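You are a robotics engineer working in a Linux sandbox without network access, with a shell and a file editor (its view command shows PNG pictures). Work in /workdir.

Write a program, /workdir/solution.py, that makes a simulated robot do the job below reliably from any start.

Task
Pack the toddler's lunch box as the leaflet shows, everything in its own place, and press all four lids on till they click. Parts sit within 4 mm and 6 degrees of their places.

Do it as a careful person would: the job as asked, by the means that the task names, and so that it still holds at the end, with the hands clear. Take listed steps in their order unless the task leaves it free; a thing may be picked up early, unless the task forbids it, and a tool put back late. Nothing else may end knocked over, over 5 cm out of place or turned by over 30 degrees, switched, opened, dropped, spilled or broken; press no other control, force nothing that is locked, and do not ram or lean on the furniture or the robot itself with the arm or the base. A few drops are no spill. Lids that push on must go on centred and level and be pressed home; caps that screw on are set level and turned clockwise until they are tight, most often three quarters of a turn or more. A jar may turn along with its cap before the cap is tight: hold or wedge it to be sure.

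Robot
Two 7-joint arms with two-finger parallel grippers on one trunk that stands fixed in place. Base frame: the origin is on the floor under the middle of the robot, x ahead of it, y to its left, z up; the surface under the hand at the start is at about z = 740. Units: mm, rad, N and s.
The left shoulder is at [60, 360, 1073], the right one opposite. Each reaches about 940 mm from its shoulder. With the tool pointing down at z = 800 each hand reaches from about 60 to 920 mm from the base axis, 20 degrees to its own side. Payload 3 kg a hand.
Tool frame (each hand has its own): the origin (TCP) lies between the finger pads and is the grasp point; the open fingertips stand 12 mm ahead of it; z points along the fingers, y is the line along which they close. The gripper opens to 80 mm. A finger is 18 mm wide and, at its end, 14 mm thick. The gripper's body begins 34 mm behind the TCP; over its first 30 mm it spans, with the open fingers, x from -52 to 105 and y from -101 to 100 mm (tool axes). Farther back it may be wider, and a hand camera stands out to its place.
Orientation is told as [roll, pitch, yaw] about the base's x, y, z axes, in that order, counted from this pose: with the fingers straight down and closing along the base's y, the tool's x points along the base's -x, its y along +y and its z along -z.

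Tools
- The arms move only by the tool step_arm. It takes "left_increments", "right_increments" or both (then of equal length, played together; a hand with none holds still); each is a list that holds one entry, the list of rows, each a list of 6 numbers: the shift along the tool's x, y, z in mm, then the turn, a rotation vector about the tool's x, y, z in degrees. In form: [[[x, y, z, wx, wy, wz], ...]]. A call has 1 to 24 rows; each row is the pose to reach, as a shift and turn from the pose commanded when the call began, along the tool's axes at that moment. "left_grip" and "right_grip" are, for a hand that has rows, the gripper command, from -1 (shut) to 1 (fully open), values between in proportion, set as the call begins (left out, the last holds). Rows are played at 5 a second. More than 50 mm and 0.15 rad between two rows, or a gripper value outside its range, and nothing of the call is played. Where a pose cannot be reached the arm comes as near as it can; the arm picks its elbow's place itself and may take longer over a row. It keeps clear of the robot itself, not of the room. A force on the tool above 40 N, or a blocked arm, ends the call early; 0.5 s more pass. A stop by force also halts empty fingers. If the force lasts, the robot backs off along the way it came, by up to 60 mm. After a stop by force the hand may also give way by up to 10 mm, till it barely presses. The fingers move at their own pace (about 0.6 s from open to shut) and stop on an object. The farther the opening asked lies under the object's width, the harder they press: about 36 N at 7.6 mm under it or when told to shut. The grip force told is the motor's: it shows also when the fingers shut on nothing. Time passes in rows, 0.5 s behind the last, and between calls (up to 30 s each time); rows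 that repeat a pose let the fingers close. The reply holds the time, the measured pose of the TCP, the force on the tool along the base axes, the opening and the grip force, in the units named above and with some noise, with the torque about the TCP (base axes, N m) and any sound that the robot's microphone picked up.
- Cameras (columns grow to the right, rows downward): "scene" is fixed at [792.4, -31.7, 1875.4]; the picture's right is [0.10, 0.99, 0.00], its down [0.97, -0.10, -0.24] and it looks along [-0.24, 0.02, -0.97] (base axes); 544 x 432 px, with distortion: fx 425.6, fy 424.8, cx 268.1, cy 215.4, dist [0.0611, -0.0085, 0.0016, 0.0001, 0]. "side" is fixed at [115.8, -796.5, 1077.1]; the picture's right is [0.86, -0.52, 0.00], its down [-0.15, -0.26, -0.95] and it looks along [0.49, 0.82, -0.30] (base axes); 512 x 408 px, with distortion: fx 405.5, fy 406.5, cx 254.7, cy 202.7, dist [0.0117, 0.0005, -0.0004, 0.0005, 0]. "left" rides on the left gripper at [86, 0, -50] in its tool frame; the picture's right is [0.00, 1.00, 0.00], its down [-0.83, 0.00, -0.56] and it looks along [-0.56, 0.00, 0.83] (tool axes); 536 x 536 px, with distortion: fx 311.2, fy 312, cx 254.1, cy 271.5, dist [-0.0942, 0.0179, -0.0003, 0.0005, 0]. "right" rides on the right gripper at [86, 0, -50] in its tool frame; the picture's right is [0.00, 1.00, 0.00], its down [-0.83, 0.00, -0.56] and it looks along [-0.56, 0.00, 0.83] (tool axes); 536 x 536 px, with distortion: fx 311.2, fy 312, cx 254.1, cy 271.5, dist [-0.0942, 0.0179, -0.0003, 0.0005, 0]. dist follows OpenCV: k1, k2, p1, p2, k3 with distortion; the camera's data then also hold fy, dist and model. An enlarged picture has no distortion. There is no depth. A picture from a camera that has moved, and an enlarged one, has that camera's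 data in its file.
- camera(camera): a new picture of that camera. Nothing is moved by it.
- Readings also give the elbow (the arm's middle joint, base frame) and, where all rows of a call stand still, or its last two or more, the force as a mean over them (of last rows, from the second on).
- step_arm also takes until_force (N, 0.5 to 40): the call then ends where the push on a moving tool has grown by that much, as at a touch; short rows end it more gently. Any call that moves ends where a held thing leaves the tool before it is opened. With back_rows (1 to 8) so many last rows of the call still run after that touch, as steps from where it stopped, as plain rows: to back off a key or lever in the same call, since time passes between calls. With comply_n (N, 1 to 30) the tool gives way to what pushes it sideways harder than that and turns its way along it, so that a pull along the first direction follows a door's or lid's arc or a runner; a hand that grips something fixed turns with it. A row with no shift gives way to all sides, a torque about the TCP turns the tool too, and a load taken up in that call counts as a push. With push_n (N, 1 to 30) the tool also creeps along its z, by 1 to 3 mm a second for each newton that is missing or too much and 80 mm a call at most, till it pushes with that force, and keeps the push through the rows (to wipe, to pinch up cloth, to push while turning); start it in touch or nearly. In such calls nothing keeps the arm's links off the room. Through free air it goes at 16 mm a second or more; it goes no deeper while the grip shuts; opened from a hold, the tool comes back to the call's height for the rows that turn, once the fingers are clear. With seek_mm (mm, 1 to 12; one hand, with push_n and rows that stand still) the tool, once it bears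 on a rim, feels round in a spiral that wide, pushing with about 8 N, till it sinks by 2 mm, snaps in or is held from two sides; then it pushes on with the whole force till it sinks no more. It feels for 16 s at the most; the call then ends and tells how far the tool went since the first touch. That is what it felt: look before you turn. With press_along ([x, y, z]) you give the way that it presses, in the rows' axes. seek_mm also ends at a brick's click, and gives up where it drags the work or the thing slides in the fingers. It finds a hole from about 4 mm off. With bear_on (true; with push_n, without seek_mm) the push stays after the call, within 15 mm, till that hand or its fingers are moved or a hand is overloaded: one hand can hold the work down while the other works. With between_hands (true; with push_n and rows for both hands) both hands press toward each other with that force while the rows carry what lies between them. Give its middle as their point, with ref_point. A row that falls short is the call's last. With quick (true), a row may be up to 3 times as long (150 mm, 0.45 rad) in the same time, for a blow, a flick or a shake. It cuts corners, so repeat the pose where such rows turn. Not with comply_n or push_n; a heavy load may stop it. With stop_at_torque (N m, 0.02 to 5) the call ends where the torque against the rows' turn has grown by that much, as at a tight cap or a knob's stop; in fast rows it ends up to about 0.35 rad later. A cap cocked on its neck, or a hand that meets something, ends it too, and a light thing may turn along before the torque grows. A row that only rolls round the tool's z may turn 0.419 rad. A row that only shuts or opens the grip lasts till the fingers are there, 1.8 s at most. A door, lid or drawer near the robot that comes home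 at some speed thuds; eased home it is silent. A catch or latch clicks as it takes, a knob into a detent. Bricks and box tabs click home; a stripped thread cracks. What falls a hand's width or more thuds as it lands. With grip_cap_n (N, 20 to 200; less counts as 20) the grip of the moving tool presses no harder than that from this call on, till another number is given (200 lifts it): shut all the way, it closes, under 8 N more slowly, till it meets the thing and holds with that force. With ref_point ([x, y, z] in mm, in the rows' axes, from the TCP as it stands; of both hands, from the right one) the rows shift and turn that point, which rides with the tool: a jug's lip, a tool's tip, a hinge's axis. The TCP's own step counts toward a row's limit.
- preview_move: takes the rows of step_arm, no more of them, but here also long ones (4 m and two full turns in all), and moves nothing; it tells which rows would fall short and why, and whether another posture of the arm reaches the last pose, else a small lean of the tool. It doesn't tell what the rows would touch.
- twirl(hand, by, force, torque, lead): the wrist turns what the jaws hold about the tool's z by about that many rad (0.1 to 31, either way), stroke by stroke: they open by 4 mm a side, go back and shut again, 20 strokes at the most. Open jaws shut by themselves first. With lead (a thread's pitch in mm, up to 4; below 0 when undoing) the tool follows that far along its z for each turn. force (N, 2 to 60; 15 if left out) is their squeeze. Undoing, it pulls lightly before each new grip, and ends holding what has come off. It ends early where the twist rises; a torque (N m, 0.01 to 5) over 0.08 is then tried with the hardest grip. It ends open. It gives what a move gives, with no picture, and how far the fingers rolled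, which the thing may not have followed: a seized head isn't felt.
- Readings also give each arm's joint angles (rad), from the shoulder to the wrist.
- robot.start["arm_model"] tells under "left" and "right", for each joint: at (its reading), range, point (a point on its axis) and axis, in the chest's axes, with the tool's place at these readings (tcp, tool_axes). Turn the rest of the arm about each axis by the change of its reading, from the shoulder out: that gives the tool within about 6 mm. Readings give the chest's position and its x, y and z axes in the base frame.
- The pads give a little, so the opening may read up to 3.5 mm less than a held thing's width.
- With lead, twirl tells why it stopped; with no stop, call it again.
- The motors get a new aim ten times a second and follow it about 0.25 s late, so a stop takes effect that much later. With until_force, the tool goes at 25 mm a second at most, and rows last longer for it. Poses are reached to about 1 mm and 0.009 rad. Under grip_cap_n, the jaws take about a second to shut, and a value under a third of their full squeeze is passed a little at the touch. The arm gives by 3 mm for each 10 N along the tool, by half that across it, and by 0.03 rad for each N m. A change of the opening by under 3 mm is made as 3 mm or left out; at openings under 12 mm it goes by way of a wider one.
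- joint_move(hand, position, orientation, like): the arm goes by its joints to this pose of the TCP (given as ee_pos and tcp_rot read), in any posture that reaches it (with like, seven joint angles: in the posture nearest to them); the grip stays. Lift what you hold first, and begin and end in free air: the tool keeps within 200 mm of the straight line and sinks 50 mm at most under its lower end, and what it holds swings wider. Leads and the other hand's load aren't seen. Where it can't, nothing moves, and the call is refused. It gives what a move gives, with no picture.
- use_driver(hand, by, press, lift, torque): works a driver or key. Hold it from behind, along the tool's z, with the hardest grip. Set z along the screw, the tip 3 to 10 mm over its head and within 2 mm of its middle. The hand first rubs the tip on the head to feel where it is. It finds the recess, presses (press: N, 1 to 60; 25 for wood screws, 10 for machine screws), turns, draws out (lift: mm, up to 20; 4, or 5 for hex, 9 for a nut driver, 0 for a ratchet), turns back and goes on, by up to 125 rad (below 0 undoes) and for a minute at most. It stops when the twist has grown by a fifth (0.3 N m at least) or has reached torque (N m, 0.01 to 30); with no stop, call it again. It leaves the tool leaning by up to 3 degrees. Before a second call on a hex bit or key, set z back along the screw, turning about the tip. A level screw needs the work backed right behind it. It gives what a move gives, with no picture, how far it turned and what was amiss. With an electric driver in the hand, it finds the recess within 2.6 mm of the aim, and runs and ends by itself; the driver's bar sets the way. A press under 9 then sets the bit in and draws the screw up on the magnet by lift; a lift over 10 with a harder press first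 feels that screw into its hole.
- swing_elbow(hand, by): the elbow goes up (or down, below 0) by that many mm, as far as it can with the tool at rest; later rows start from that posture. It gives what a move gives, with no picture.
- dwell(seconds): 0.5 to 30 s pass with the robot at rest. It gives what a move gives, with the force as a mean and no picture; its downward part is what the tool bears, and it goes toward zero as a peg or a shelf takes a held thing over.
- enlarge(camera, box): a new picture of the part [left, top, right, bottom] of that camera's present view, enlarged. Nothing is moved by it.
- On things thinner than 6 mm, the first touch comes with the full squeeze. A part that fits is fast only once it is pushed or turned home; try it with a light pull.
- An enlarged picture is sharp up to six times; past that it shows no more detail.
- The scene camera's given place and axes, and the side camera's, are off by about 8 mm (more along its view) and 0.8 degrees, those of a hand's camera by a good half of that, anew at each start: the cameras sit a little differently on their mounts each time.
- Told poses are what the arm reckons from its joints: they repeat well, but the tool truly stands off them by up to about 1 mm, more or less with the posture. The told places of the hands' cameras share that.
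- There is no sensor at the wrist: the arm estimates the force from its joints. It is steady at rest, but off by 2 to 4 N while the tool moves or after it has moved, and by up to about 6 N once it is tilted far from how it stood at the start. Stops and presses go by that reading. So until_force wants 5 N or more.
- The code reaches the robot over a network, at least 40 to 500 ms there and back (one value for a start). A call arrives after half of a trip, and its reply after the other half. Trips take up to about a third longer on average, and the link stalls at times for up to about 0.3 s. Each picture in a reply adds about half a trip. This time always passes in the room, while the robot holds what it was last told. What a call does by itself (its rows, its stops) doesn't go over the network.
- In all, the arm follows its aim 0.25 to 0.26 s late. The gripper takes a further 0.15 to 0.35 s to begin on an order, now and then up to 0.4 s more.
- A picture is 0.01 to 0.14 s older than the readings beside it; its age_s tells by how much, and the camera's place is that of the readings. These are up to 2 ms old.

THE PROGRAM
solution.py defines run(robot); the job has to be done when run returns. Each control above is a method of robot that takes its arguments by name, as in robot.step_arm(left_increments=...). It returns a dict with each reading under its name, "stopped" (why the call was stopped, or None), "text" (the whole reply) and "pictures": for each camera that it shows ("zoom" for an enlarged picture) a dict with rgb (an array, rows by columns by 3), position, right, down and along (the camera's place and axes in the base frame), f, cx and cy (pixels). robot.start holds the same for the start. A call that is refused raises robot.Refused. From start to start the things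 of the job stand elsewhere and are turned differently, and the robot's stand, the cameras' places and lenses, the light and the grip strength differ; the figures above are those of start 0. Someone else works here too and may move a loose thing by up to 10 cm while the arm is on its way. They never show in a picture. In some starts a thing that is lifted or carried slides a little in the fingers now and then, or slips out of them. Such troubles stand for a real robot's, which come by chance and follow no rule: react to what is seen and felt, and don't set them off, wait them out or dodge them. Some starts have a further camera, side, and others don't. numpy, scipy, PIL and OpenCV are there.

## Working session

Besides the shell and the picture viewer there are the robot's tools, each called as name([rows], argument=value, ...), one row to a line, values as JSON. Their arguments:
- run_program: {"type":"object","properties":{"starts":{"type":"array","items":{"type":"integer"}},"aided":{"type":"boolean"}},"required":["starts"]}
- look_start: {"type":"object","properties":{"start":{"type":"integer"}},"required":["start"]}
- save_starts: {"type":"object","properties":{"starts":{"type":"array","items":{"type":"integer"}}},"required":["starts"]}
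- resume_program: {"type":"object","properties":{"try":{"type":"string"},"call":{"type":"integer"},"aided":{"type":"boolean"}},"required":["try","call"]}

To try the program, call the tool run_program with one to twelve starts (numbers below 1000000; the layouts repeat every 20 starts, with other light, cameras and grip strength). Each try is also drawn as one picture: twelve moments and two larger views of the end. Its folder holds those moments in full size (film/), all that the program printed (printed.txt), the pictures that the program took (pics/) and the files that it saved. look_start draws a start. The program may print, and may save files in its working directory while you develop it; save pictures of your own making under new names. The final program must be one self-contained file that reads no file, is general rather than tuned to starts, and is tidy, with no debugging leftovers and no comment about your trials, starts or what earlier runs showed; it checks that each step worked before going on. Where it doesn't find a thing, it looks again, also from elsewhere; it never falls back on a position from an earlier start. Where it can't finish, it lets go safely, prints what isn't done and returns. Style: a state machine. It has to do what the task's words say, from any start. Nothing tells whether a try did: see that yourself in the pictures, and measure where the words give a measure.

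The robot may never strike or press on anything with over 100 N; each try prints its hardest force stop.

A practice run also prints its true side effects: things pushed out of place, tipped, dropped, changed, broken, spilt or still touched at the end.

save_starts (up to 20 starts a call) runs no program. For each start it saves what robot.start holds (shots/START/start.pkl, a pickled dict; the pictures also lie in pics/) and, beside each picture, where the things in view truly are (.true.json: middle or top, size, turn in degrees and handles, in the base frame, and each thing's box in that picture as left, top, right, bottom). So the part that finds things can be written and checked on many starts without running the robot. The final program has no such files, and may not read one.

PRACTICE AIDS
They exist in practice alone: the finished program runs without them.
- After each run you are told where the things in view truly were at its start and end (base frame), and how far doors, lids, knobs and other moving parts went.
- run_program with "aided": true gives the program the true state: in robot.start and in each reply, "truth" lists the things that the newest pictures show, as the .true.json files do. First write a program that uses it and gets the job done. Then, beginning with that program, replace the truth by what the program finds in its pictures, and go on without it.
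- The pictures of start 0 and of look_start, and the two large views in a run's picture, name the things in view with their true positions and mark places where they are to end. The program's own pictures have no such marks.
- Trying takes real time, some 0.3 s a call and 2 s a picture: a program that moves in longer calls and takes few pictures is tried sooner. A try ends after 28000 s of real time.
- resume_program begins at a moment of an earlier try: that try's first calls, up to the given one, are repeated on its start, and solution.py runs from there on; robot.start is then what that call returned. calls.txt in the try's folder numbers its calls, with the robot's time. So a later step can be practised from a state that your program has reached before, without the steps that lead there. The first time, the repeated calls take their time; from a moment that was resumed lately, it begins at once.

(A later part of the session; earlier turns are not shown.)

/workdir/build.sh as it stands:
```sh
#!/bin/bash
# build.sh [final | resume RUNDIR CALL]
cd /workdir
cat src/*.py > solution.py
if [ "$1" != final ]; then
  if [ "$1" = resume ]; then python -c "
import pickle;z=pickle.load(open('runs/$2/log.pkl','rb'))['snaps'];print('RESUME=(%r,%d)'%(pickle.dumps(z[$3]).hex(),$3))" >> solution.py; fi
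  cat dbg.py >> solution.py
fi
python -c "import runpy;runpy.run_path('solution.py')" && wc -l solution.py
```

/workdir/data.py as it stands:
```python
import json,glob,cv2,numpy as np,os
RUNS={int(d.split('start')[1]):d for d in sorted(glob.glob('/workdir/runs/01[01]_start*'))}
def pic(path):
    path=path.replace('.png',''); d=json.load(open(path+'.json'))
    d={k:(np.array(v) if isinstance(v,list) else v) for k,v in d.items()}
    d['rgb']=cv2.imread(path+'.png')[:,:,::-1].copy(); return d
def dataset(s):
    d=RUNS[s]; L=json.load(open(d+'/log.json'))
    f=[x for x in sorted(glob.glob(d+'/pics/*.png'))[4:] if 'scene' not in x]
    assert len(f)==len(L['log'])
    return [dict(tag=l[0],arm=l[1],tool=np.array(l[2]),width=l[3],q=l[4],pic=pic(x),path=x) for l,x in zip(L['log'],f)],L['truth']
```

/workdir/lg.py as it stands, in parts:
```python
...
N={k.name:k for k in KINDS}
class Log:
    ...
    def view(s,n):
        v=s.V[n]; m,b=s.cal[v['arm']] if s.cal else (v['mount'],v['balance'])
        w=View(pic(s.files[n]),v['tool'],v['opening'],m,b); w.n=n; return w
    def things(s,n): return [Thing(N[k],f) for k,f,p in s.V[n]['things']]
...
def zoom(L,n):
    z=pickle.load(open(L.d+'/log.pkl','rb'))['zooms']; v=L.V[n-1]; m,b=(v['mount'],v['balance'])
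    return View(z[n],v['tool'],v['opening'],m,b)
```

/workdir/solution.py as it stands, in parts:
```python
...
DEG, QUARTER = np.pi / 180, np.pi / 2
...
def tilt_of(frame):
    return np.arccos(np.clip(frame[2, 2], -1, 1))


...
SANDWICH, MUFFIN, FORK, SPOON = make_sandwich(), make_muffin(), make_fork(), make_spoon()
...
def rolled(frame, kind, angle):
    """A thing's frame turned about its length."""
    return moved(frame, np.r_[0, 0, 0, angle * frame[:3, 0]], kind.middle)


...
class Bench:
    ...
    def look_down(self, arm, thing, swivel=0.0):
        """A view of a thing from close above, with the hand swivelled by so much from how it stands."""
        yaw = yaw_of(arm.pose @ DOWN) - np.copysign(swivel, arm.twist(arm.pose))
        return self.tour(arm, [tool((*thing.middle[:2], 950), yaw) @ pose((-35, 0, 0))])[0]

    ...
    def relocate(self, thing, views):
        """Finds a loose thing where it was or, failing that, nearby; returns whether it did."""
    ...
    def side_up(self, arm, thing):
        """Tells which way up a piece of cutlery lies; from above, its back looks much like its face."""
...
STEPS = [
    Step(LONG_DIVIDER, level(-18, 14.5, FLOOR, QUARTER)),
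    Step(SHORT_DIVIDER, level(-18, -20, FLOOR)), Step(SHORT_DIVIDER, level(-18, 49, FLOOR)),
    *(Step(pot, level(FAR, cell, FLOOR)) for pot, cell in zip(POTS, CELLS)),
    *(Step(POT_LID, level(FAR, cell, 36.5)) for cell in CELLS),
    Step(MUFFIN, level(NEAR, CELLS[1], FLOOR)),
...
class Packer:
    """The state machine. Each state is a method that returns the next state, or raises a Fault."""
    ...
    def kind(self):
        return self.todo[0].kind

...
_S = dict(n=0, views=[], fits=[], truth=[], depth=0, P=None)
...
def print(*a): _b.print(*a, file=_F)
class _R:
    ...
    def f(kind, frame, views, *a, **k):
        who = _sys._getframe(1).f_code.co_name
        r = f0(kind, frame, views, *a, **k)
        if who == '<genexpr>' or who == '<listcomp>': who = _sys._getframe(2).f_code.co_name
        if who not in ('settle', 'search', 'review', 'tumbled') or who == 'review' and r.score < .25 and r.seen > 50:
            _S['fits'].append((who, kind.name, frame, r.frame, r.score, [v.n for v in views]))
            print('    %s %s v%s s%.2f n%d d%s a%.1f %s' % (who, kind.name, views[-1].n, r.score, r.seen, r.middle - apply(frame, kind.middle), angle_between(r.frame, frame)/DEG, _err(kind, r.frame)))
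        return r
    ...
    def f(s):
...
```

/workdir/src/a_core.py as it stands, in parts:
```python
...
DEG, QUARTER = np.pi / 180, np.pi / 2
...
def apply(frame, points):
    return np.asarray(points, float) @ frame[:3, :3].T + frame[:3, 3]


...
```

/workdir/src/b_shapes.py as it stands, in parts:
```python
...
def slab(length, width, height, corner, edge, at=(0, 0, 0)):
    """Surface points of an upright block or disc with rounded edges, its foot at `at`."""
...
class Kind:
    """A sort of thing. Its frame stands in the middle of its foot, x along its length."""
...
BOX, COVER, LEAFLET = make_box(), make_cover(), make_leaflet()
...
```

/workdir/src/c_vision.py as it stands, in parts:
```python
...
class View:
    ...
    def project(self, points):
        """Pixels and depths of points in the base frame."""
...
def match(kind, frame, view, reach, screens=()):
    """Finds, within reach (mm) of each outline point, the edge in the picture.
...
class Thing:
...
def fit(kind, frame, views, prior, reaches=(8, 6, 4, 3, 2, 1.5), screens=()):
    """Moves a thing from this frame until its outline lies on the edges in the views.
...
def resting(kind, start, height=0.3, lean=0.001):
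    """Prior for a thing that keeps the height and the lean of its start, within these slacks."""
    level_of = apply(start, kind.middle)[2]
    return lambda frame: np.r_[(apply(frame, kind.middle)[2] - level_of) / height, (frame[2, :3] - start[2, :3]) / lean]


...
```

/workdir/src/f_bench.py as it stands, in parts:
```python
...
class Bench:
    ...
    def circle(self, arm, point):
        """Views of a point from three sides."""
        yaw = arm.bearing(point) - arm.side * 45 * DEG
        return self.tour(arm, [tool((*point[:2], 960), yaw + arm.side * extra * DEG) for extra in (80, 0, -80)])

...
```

View /workdir/a.png

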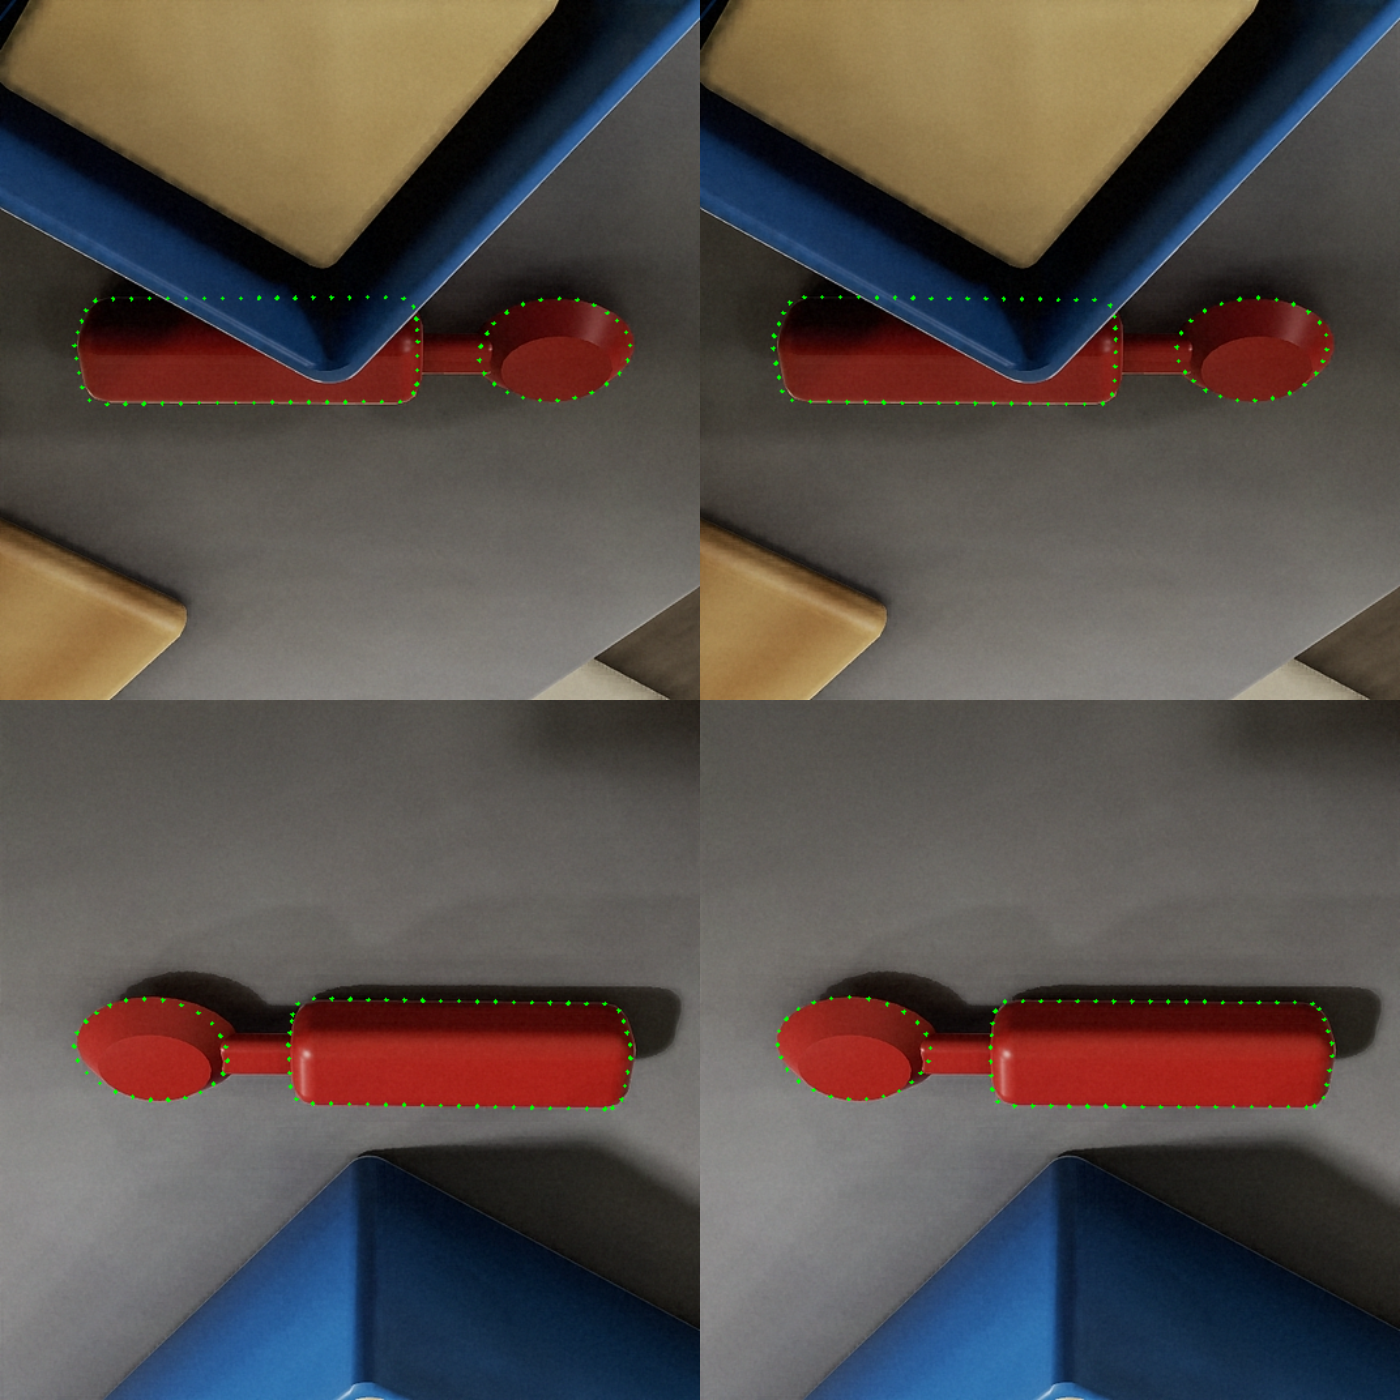

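```bash
cd /workdir; cat > hk2.txt <<'EOF'

_script=[(FORK,0),(SPOON,0),(FORK,180),(SPOON,180),(FORK,90),(SPOON,90)]; _cur=[None]
_find0=Packer.find
def find(s):
    b=s.bench
    while True:
        if _cur[0] is not None:
            t=[t for t in b.loose if t.kind is _cur[0]][0]
            if tilt_of(t.frame)>0.8 and s.faults<3: return _find0(s)
            arm=min(b.arms,key=lambda a:np.linalg.norm(a.shoulder-t.middle))
            b.relocate(t,[b.look_down(arm,t)]); b.side_up(arm,t); print('SIDE',t.kind.name,_S['n'],[(round(f.roll/DEG), round(f.score,2), f.seen) for f in b.fits])
        if not _script: s.todo=[]; return s.finish
        k,r=_script.pop(0); _cur[0]=k; s.todo=[x for x in STEPS if x.kind is k]; s.faults=s.states=0
        t=[t for t in b.loose if t.kind is k][0]; t.frame=rolled(t.frame,k,r*DEG)
Packer.find=find
EOF
./build.sh; cat hk2.txt >> solution.py
```

```text
2051 solution.py
```

run_program(starts=[86,87,93,88], aided=true)

```text
start 86: the program ran to its end; ended at 302 s after 143 calls; force stops 0; side effects: none; picture: runs/034_start86/film.png
truly, at the start (base frame, mm): lunch box middle [684.0, 46.0, 768.0], turned -90.0 degrees; long divider middle [839.0, 342.0, 764.0], turned -88.0 degrees; short divider middle [767.0, 340.0, 764.0], turned -88.0 degrees; short divider middle [803.0, 341.0, 764.0], turned -88.0 degrees; purple snack pot middle [641.0, -229.0, 759.0], turned -92.0 degrees; green snack pot middle [645.0, -339.0, 759.0], turned 130.0 degrees; orange snack pot middle [717.0, -123.0, 759.0], turned -83.0 degrees; sandwich square middle [641.0, 541.0, 751.0], turned 122.0 degrees; rice cake middle [564.0, 285.0, 758.0], turned 170.0 degrees; sandwich square middle [789.0, 211.0, 751.0], turned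 97.0 degrees; rice cake middle [853.0, 78.0, 748.0], turned 104.0 degrees; mini muffin middle [670.0, 187.0, 763.0], turned 171.0 degrees; ice pack middle [847.0, -35.0, 763.0], turned -140.0 degrees; chunky spoon middle [529.0, 155.0, 748.0], turned -38.0 degrees; chunky fork middle [552.0, -28.0, 748.0], turned -106.0 degrees; snack pot lid middle [642.0, -127.0, 745.0], turned -86.0 degrees
truly, at the end (base frame, mm): lunch box middle [684.0, 46.0, 768.0], turned -90.0 degrees; long divider middle [839.0, 342.0, 764.0], turned -88.0 degrees; short divider middle [767.0, 340.0, 764.0], turned -88.0 degrees; short divider middle [803.0, 341.0, 764.0], turned -88.0 degrees; purple snack pot middle [641.0, -229.0, 759.0], turned -92.0 degrees; green snack pot middle [645.0, -339.0, 759.0], turned 130.0 degrees; orange snack pot middle [717.0, -123.0, 759.0], turned -83.0 degrees; sandwich square middle [641.0, 541.0, 751.0], turned 122.0 degrees; rice cake middle [564.0, 285.0, 758.0], turned 170.0 degrees; sandwich square middle [789.0, 211.0, 751.0], turned 97.0 degrees; rice cake middle [853.0, 78.0, 748.0], turned 104.0 degrees; mini muffin middle [670.0, 187.0, 763.0], turned 171.0 degrees; ice pack middle [847.0, -35.0, 763.0], turned -140.0 degrees; chunky spoon middle [540.0, 181.0, 748.0], turned -38.0 degrees; chunky fork middle [640.0, 360.0, 758.0], turned -45.0 degrees; snack pot lid middle [642.0, -127.0, 745.0], turned -86.0 degrees

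start 87: the program ran to its end; ended at 344 s after 148 calls; force stops 0; side effects: none; picture: runs/034_start87/film.png
truly, at the start (base frame, mm): lunch box middle [702.0, 32.0, 768.0], turned -87.0 degrees; long divider middle [844.0, 327.0, 764.0], turned -88.0 degrees; short divider middle [772.0, 325.0, 764.0], turned -88.0 degrees; short divider middle [808.0, 326.0, 764.0], turned -88.0 degrees; purple snack pot middle [549.0, -348.0, 759.0], turned -64.0 degrees; green snack pot middle [641.0, -328.0, 759.0], turned -177.0 degrees; orange snack pot middle [650.0, -139.0, 759.0], turned 4.0 degrees; sandwich square middle [518.0, 327.0, 751.0], turned -157.0 degrees; rice cake middle [611.0, 262.0, 758.0], turned -9.0 degrees; sandwich square middle [564.0, 513.0, 751.0], turned -101.0 degrees; rice cake middle [792.0, 491.0, 748.0], turned -72.0 degrees; mini muffin middle [933.0, 300.0, 760.0], turned -94.0 degrees; ice pack middle [853.0, 29.0, 763.0], turned -114.0 degrees; chunky spoon middle [545.0, 108.0, 748.0], turned 119.0 degrees; chunky fork middle [519.0, -43.0, 748.0], turned 109.0 degrees; snack pot lid middle [537.0, -146.0, 745.0], turned 97.0 degrees
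truly, at the end (base frame, mm): lunch box middle [702.0, 32.0, 768.0], turned -87.0 degrees; long divider middle [844.0, 327.0, 764.0], turned -88.0 degrees; short divider middle [772.0, 325.0, 764.0], turned -88.0 degrees; short divider middle [808.0, 326.0, 764.0], turned -88.0 degrees; purple snack pot middle [549.0, -348.0, 759.0], turned -64.0 degrees; green snack pot middle [641.0, -328.0, 759.0], turned -177.0 degrees; orange snack pot middle [650.0, -139.0, 759.0], turned 4.0 degrees; sandwich square middle [518.0, 327.0, 751.0], turned -157.0 degrees; rice cake middle [611.0, 262.0, 758.0], turned -9.0 degrees; sandwich square middle [564.0, 513.0, 751.0], turned -101.0 degrees; rice cake middle [792.0, 491.0, 748.0], turned -72.0 degrees; mini muffin middle [933.0, 300.0, 760.0], turned -94.0 degrees; ice pack middle [853.0, 29.0, 763.0], turned -114.0 degrees; chunky spoon middle [541.0, 140.0, 792.0], turned 95.0 degrees; chunky fork middle [639.0, 362.0, 758.0], turned -45.0 degrees; snack pot lid middle [537.0, -146.0, 745.0], turned 97.0 degrees

start 93: the program ran to its end; ended at 194 s after 89 calls; force stops 0; side effects: none; picture: runs/034_start93/film.png
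truly, at the start (base frame, mm): lunch box middle [652.0, -42.0, 768.0], turned 96.0 degrees; long divider middle [796.0, 240.0, 764.0], turned -90.0 degrees; short divider middle [724.0, 240.0, 764.0], turned -90.0 degrees; short divider middle [760.0, 240.0, 764.0], turned -90.0 degrees; purple snack pot middle [649.0, -536.0, 759.0], turned -51.0 degrees; green snack pot middle [633.0, -436.0, 759.0], turned -86.0 degrees; orange snack pot middle [593.0, -220.0, 759.0], turned -71.0 degrees; sandwich square middle [464.0, 144.0, 751.0], turned 123.0 degrees; rice cake middle [474.0, 271.0, 748.0], turned -57.0 degrees; sandwich square middle [575.0, 365.0, 759.0], turned 22.0 degrees; rice cake middle [667.0, 466.0, 748.0], turned -82.0 degrees; mini muffin middle [866.0, 205.0, 760.0], turned 31.0 degrees; ice pack middle [851.0, 9.0, 763.0], turned 88.0 degrees; chunky spoon middle [495.0, -2.0, 748.0], turned -94.0 degrees; chunky fork middle [486.0, -129.0, 748.0], turned -146.0 degrees; snack pot lid middle [589.0, -320.0, 745.0], turned 0.0 degrees
truly, at the end (base frame, mm): lunch box middle [652.0, -42.0, 768.0], turned 96.0 degrees; long divider middle [796.0, 240.0, 764.0], turned -90.0 degrees; short divider middle [724.0, 240.0, 764.0], turned -90.0 degrees; short divider middle [760.0, 240.0, 764.0], turned -90.0 degrees; purple snack pot middle [649.0, -536.0, 759.0], turned -51.0 degrees; green snack pot middle [633.0, -436.0, 759.0], turned -86.0 degrees; orange snack pot middle [593.0, -220.0, 759.0], turned -71.0 degrees; sandwich square middle [464.0, 144.0, 751.0], turned 123.0 degrees; rice cake middle [474.0, 271.0, 748.0], turned -57.0 degrees; sandwich square middle [575.0, 365.0, 759.0], turned 22.0 degrees; rice cake middle [667.0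, 466.0, 748.0], turned -82.0 degrees; mini muffin middle [866.0, 205.0, 760.0], turned 31.0 degrees; ice pack middle [851.0, 9.0, 763.0], turned 88.0 degrees; chunky spoon middle [495.0, -2.0, 748.0], turned -94.0 degrees; chunky fork middle [600.0, 199.0, 802.0], turned 56.0 degrees; snack pot lid middle [589.0, -320.0, 745.0], turned 0.0 degrees

start 88: the program ran to its end; ended at 1980 s after 730 calls; force stops 0; side effects: none; picture: runs/034_start88/film.png
truly, at the start (base frame, mm): lunch box middle [524.0, 63.0, 768.0], turned -87.0 degrees; long divider middle [635.0, 296.0, 764.0], turned -89.0 degrees; short divider middle [563.0, 295.0, 764.0], turned -89.0 degrees; short divider middle [599.0, 295.0, 764.0], turned -89.0 degrees; purple snack pot middle [448.0, -260.0, 759.0], turned -93.0 degrees; green snack pot middle [450.0, -339.0, 759.0], turned -14.0 degrees; orange snack pot middle [462.0, -127.0, 759.0], turned -80.0 degrees; sandwich square middle [396.0, 476.0, 760.0], turned -170.0 degrees; rice cake middle [803.0, 373.0, 748.0], turned -135.0 degrees; sandwich square middle [426.0, 372.0, 761.0], turned -147.0 degrees; rice cake middle [583.0, 519.0, 748.0], turned -2.0 degrees; mini muffin middle [327.0, 277.0, 760.0], turned 101.0 degrees; ice pack middle [663.0, 54.0, 763.0], turned -103.0 degrees; chunky spoon middle [364.0, 117.0, 748.0], turned 88.0 degrees; chunky fork middle [317.0, -16.0, 748.0], turned -85.0 degrees; snack pot lid middle [346.0, -143.0, 745.0], turned -100.0 degrees
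truly, at the end (base frame, mm): lunch box middle [524.0, 63.0, 768.0], turned -87.0 degrees; long divider middle [635.0, 296.0, 764.0], turned -89.0 degrees; short divider middle [563.0, 295.0, 764.0], turned -89.0 degrees; short divider middle [599.0, 295.0, 764.0], turned -89.0 degrees; purple snack pot middle [448.0, -260.0, 759.0], turned -93.0 degrees; green snack pot middle [450.0, -339.0, 759.0], turned -14.0 degrees; orange snack pot middle [462.0, -127.0, 759.0], turned -80.0 degrees; sandwich square middle [396.0, 476.0, 760.0], turned -170.0 degrees; rice cake middle [803.0, 373.0, 748.0], turned -135.0 degrees; sandwich square middle [426.0, 372.0, 761.0], turned -147.0 degrees; rice cake middle [583.0, 519.0, 748.0], turned -2.0 degrees; mini muffin middle [327.0, 277.0, 760.0], turned 101.0 degrees; ice pack middle [663.0, 54.0, 763.0], turned -103.0 degrees; chunky spoon middle [364.0, 117.0, 748.0], turned 88.0 degrees; chunky fork middle [425.0, -163.0, 748.0], turned -83.0 degrees; snack pot lid middle [346.0, -144.0, 745.0], turned -101.0 degrees
```

```bash
cd /workdir; for d in runs/034*; do echo $d; grep -E -B1 "^SIDE" $d/dbg.txt | grep -v '^--' | sed -E 's/^ +side_up.* t[0-9]+\/([0-9]+)$/true \1/' | paste - - ; grep -E "^[a-z]|Error|thud" $d/dbg.txt | cut -c1-150; done
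```

```text
runs/034_start86
true 0	SIDE fork 41 [(0, 0.74, 137), (90, 0.64, 138), (-180, 0.74, 138), (-90, 0.65, 138)]
true 0	SIDE spoon 51 [(0, 0.84, 152), (90, 0.84, 154), (-180, 0.83, 154), (-90, 0.82, 154)]
true 180	SIDE fork 112 [(0, 0.71, 165), (90, 0.65, 164), (180, 0.72, 164), (-90, 0.66, 164)]
spoon: there is none that a hand can take
spoon: list index out of range
spoon: list index out of range
spoon: list index out of range
spoon: list index out of range
spoon: list index out of range
spoon: list index out of range
spoon: list index out of range
spoon: list index out of range
spoon: list index out of range
spoon: list index out of range
runs/034_start87
true 0	SIDE fork 41 [(0, 0.84, 162), (90, 0.73, 164), (180, 0.82, 163), (-90, 0.73, 164)]
true 0	SIDE spoon 53 [(0, 0.91, 154), (90, 0.82, 155), (-180, 0.88, 153), (-90, 0.82, 155)]
true 180	SIDE fork 102 [(0, 0.71, 164), (90, 0.63, 165), (180, 0.72, 165), (-90, 0.68, 164)]
spoon: there is none that a hand can take
spoon: list index out of range
spoon: list index out of range
spoon: list index out of range
spoon: list index out of range
spoon: list index out of range
spoon: list index out of range
spoon: list index out of range
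spoon: list index out of range
spoon: list index out of range
spoon: list index out of range
runs/034_start88
true 0	SIDE fork 43 [(0, 0.86, 164), (90, 0.75, 165), (180, 0.85, 164), (-90, 0.75, 164)]
true 0	SIDE spoon 53 [(0, 0.88, 153), (90, 0.79, 155), (-180, 0.85, 152), (-90, 0.8, 155)]
runs/034_start93
true 0	SIDE fork 41 [(0, 0.81, 164), (90, 0.68, 164), (180, 0.8, 164), (-90, 0.71, 164)]
true 0	SIDE spoon 51 [(0, 0.87, 154), (90, 0.77, 155), (-180, 0.84, 154), (-90, 0.8, 155)]
fork: it is no longer where it was
fork: list index out of range
fork: list index out of range
fork: list index out of range
fork: list index out of range
fork: list index out of range
fork: list index out of range
fork: list index out of range
fork: list index out of range
fork: list index out of range
fork: list index out of range
```

```bash
cd /workdir; for s in 86 87 93; do echo == $s; grep -v -E "side_up|list index|^RECOVER|^FIND.*j3|unwind" runs/034_start$s/dbg.txt | tail -9 | cut -c1-170; done; grep "plan " runs/034_start88/dbg.txt | head -6
```

```text
== 86
  DRAWN CLEAR
    relocate spoon v130 s0.76 n74 d[ 0.1 -0.1  0. ] a0.0 err[ 0.3 -1.  -0.2] y11.1 t180/0
    relocate spoon v136 s0.78 n74 d[ 0.2  0.8 -0. ] a0.0 err[ 0.8 -0.7 -0.2] y18.2 t180/0
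  DRAWN CLEAR
    relocate spoon v138 s0.76 n74 d[-0.  -0.2  0. ] a0.1 err[ 0.8 -0.9 -0.2] y0.6 t180/0
     #140 l [525.8 190.4 777.4] F[-2.5 -0.5 -1.5] w19.7/0.1 row 12 (left hand): the force on the tool changed by as much as  
spoon: there is none that a hand can take
Not done: spoon
END #143 t302 cpu27
== 87
    close_in spoon v134 s0.79 n55 d[-0.5 -0.3 -0. ] a0.6 err[-1.2 -0.2  5.4] y55.8 t168/0
    grasp #137 w17.3/33.2
    load_in_hand spoon v140 s0.77 n40 d[-1.6 -0.2  0.2] a0.0 err[-0.8 -5.8  1.7] y0.3 t90/84
    load_in_hand spoon v140 s0.83 n41 d[-1.5  0.6  1.8] a4.2 err[-0.8 -5.   0.3] y0.4 t86/84
     #144 r [541.4 131.1 797.7] F[-1.6  0.1  2.4] w17.3/32.2 row 5 (right hand): the force on the tool changed by as much as  
    lower #144 d[-0.2  0.   2.2] w17.3/32.2
spoon: there is none that a hand can take
Not done: spoon
END #148 t344 cpu30
== 93
    load_in_hand fork v64 s0.63 n49 d[-0.4  0.3  3.4] a3.1 err[-0.7  0.9  1. ] y46.1 t93/90
     #68 l [593.9 192.5 805.8] F[-0.1  0.1  0.2] w17.5/28.7 row 6 (left hand): the force on the tool changed by as much as w 
    lower #68 d[-0.1 -0.7  0.3] w17.5/28.7
  plan left c29 at[599.9 199.2 802.2] pick t50 c17 o35 l0.0 g(3,p40) place z768 fall0 VIA [600.  200.  749.9]
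    relocate fork v75 s0.31 n81 d[ 0.7  1.  -0.3] a0.1 err[ 0.7  1.2 -0.1] y-11.1 t90/90
    relocate fork v77 s0.31 n81 d[ 0.7  1.  -0.3] a0.1 err[ 0.7  1.2 -0.1] y-11.1 t90/90
fork: it is no longer where it was
Not done: fork
END #89 t194 cpu26
```

```bash
cd /workdir; cat > x5.py <<'EOF'
from lg import *
def head(v,kind,f,size=330):
    c=v.project(apply(f,[[30,0,8]]))[0][0]; s=v.project(apply(f,[[30,0,8],[58,0,8]]))[0]; r=np.linalg.norm(s[1]-s[0])
    M=np.array([[size/2/r,0,size/2-c[0]*size/2/r],[0,size/2/r,size*.35-c[1]*size/2/r]])
    return cv2.warpAffine((255*(v.raw/255)**.7).astype(np.uint8),M,(size,int(size*.7)),flags=cv2.INTER_CUBIC)
ims=[]
for d in ('034_start86','034_start87','034_start93'):
    L=Log(d); F=[f for f in L.fits if f[0]=='side_up']
    for k in range(len(F)//4):
        for n in L.Z[2*k:2*k+2]: ims.append(head(zoom(L,n),N[F[4*k][1]],F[4*k][3]))
L=Log('034_start93'); v=L.view(75); 
while len(ims)%4: ims.append(0*ims[0])
im=np.vstack([np.hstack(ims[k:k+4]) for k in range(0,len(ims),4)])
cv2.imwrite('a.png',im[...,::-1]); cv2.imwrite('b.png',np.hstack([L.view(75).raw,L.view(77).raw])[...,::-1])
EOF
python x5.py; grep -c "DRAWN" runs/034_start88/dbg.txt
```

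```text
75
```

View /workdir/a.png

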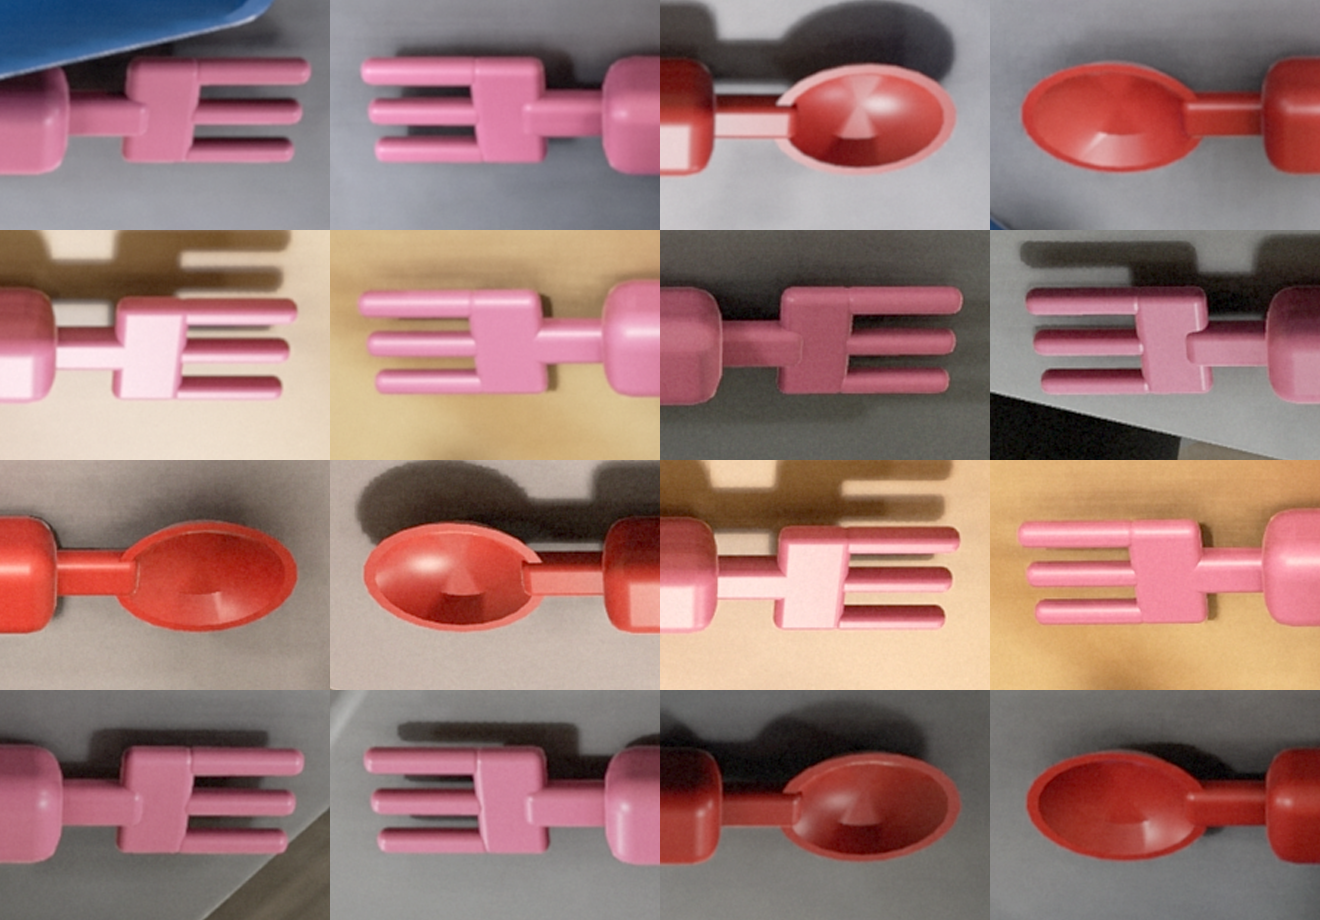

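View /workdir/b.png

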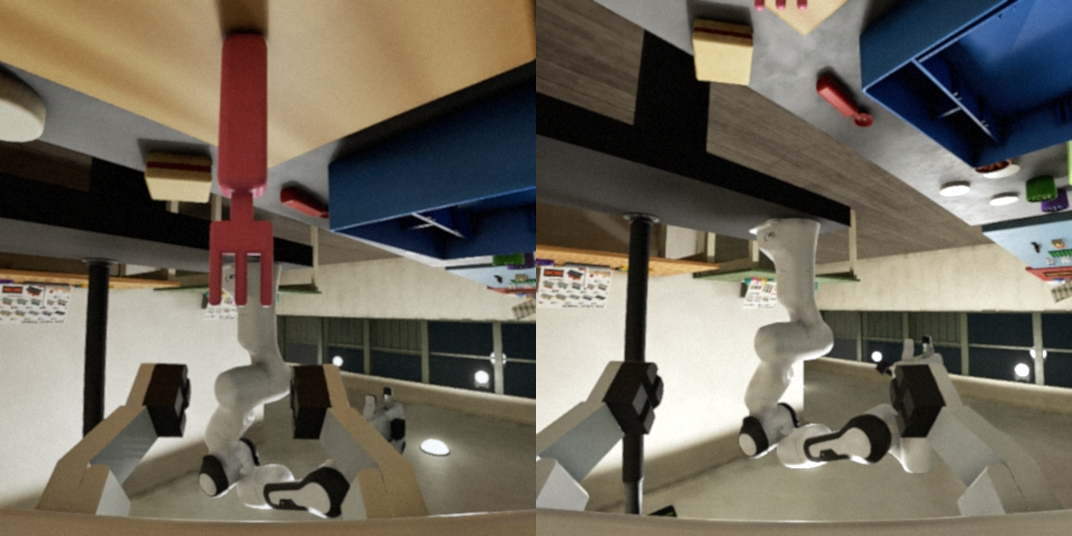

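```bash
cd /workdir; cat > x6.py <<'EOF'
from lg import *
from scipy.optimize import least_squares
D=[]
for d,rolls in (('033_start75',[180]),('034_start86',[0,0,180]),('034_start87',[0,0,180]),('034_start88',[0,0]),('034_start93',[0,0])):
    L=Log(d); F=[f for f in L.fits if f[0]=='side_up']
    for k,r in enumerate(rolls):
        f=[f for f in F[4*k:4*k+4] if abs(abs(Thing(N[f[1]],f[3]).roll/DEG)-r)<1][0]
        D.append((N[f[1]],r,f[3],[zoom(L,n) for n in L.Z[2*k:2*k+2]],[t for t in L.things(L.Z[2*k]-1) if t.kind is BOX]))
def fork(p):
    hl,hw,hh,hr,hx,l,w,t,r,x,z=p
    return Kind('fork','pink',1,[(slab(hl,hw,hh,hr,hr,(hx,0,7.75-hh/2)),'pink'),(slab(l,w,t,r,r,(x,0,z)),'pink')])
def spoon(p):
    hl,hw,hh,hr,hx,a,b,z1,s,x,z0=p
    return Kind('spoon','red',1,[(slab(hl,hw,hh,hr,hr,(hx,0,7.75-hh/2)),'red'),(np.vstack([circle(1,z1)*(a,b,1),circle(s,z0)*(a,b,1)])+(x,0,0),'red')])
def fine(kind,frame,views,scr,tol=0.35):
    e=np.vstack([match(kind,frame,v,1.5,scr) for v in views]); return float((e[:,8]*np.exp(-(e[:,9]*e[:,7]/tol)**2)).sum()/e[:,8].sum())
R=(4,2.5,1.5,1,0.7)
def cost(kind,data):
    s=0
    for k,r,f,V,scr in data:
        g=fit(kind,f,V,resting(kind,f,3,.05),(1.5,1,.7),scr); s+=fine(kind,g.frame,V,scr)
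    return s/len(data)
if __name__=='__main__':
  for K,mk,p in ((FORK,fork,[63,16.5,15.5,3.3,-20.5,30,22,4,1.5,37,4.8]),(SPOON,spoon,[63,16.5,15.5,3.3,-20.5,14.4,12,9.3,.68,37.3,3.5])):
    if K.name!=sys.argv[1]: continue
    data=[d for d in D if d[0] is K]; p=np.array(p,float); best=cost(mk(p),data); print(best)
    for st in (.6,.3,.3,.15,.15):
        for i in range(len(p)):
            for sg in (1,-1):
                while True:
                    q=p.copy(); q[i]+=sg*st*(.07 if K is SPOON and i==8 else 1); c=cost(mk(q),data)
                    if c>best+1e-3: p,best=q,c
                    else: break
    print(K.name,best,p.round(2).tolist()); k=mk(p)
    for _,r,f,V,scr in data:
        o=[]
        for j in range(4):
            s=rolled(f,k,j*QUARTER); g=fit(k,s,V,resting(k,s,3,.05),R,scr); o.append('%.2f'%fine(k,g.frame,V,scr))
        print(r,o)
EOF
python x6.py fork > x6a.txt & python x6.py spoon > x6b.txt; wait; cat x6a.txt x6b.txt
```

```text
0.7464605220166391
fork 0.8058967656925491 [61.2, 16.5, 15.5, 3.3, -21.1, 29.4, 21.7, 4.0, 1.5, 37.0, 4.65]
0 ['0.84', '0.72', '0.59', '0.77']
180 ['0.79', '0.66', '0.68', '0.74']
0 ['0.78', '0.66', '0.56', '0.66']
180 ['0.83', '0.63', '0.66', '0.73']
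0 ['0.80', '0.50', '0.53', '0.67']
0 ['0.76', '0.64', '0.54', '0.65']
0.6689806296987737
spoon 0.7240229190965429 [62.85, 16.5, 15.2, 3.3, -21.1, 14.1, 12.0, 8.7, 0.7, 37.3, 3.5]
180 ['0.68', '0.63', '0.59', '0.57']
0 ['0.70', '0.66', '0.69', '0.64']
0 ['0.78', '0.62', '0.61', '0.63']
0 ['0.76', '0.66', '0.63', '0.67']
0 ['0.69', '0.58', '0.57', '0.53']
```

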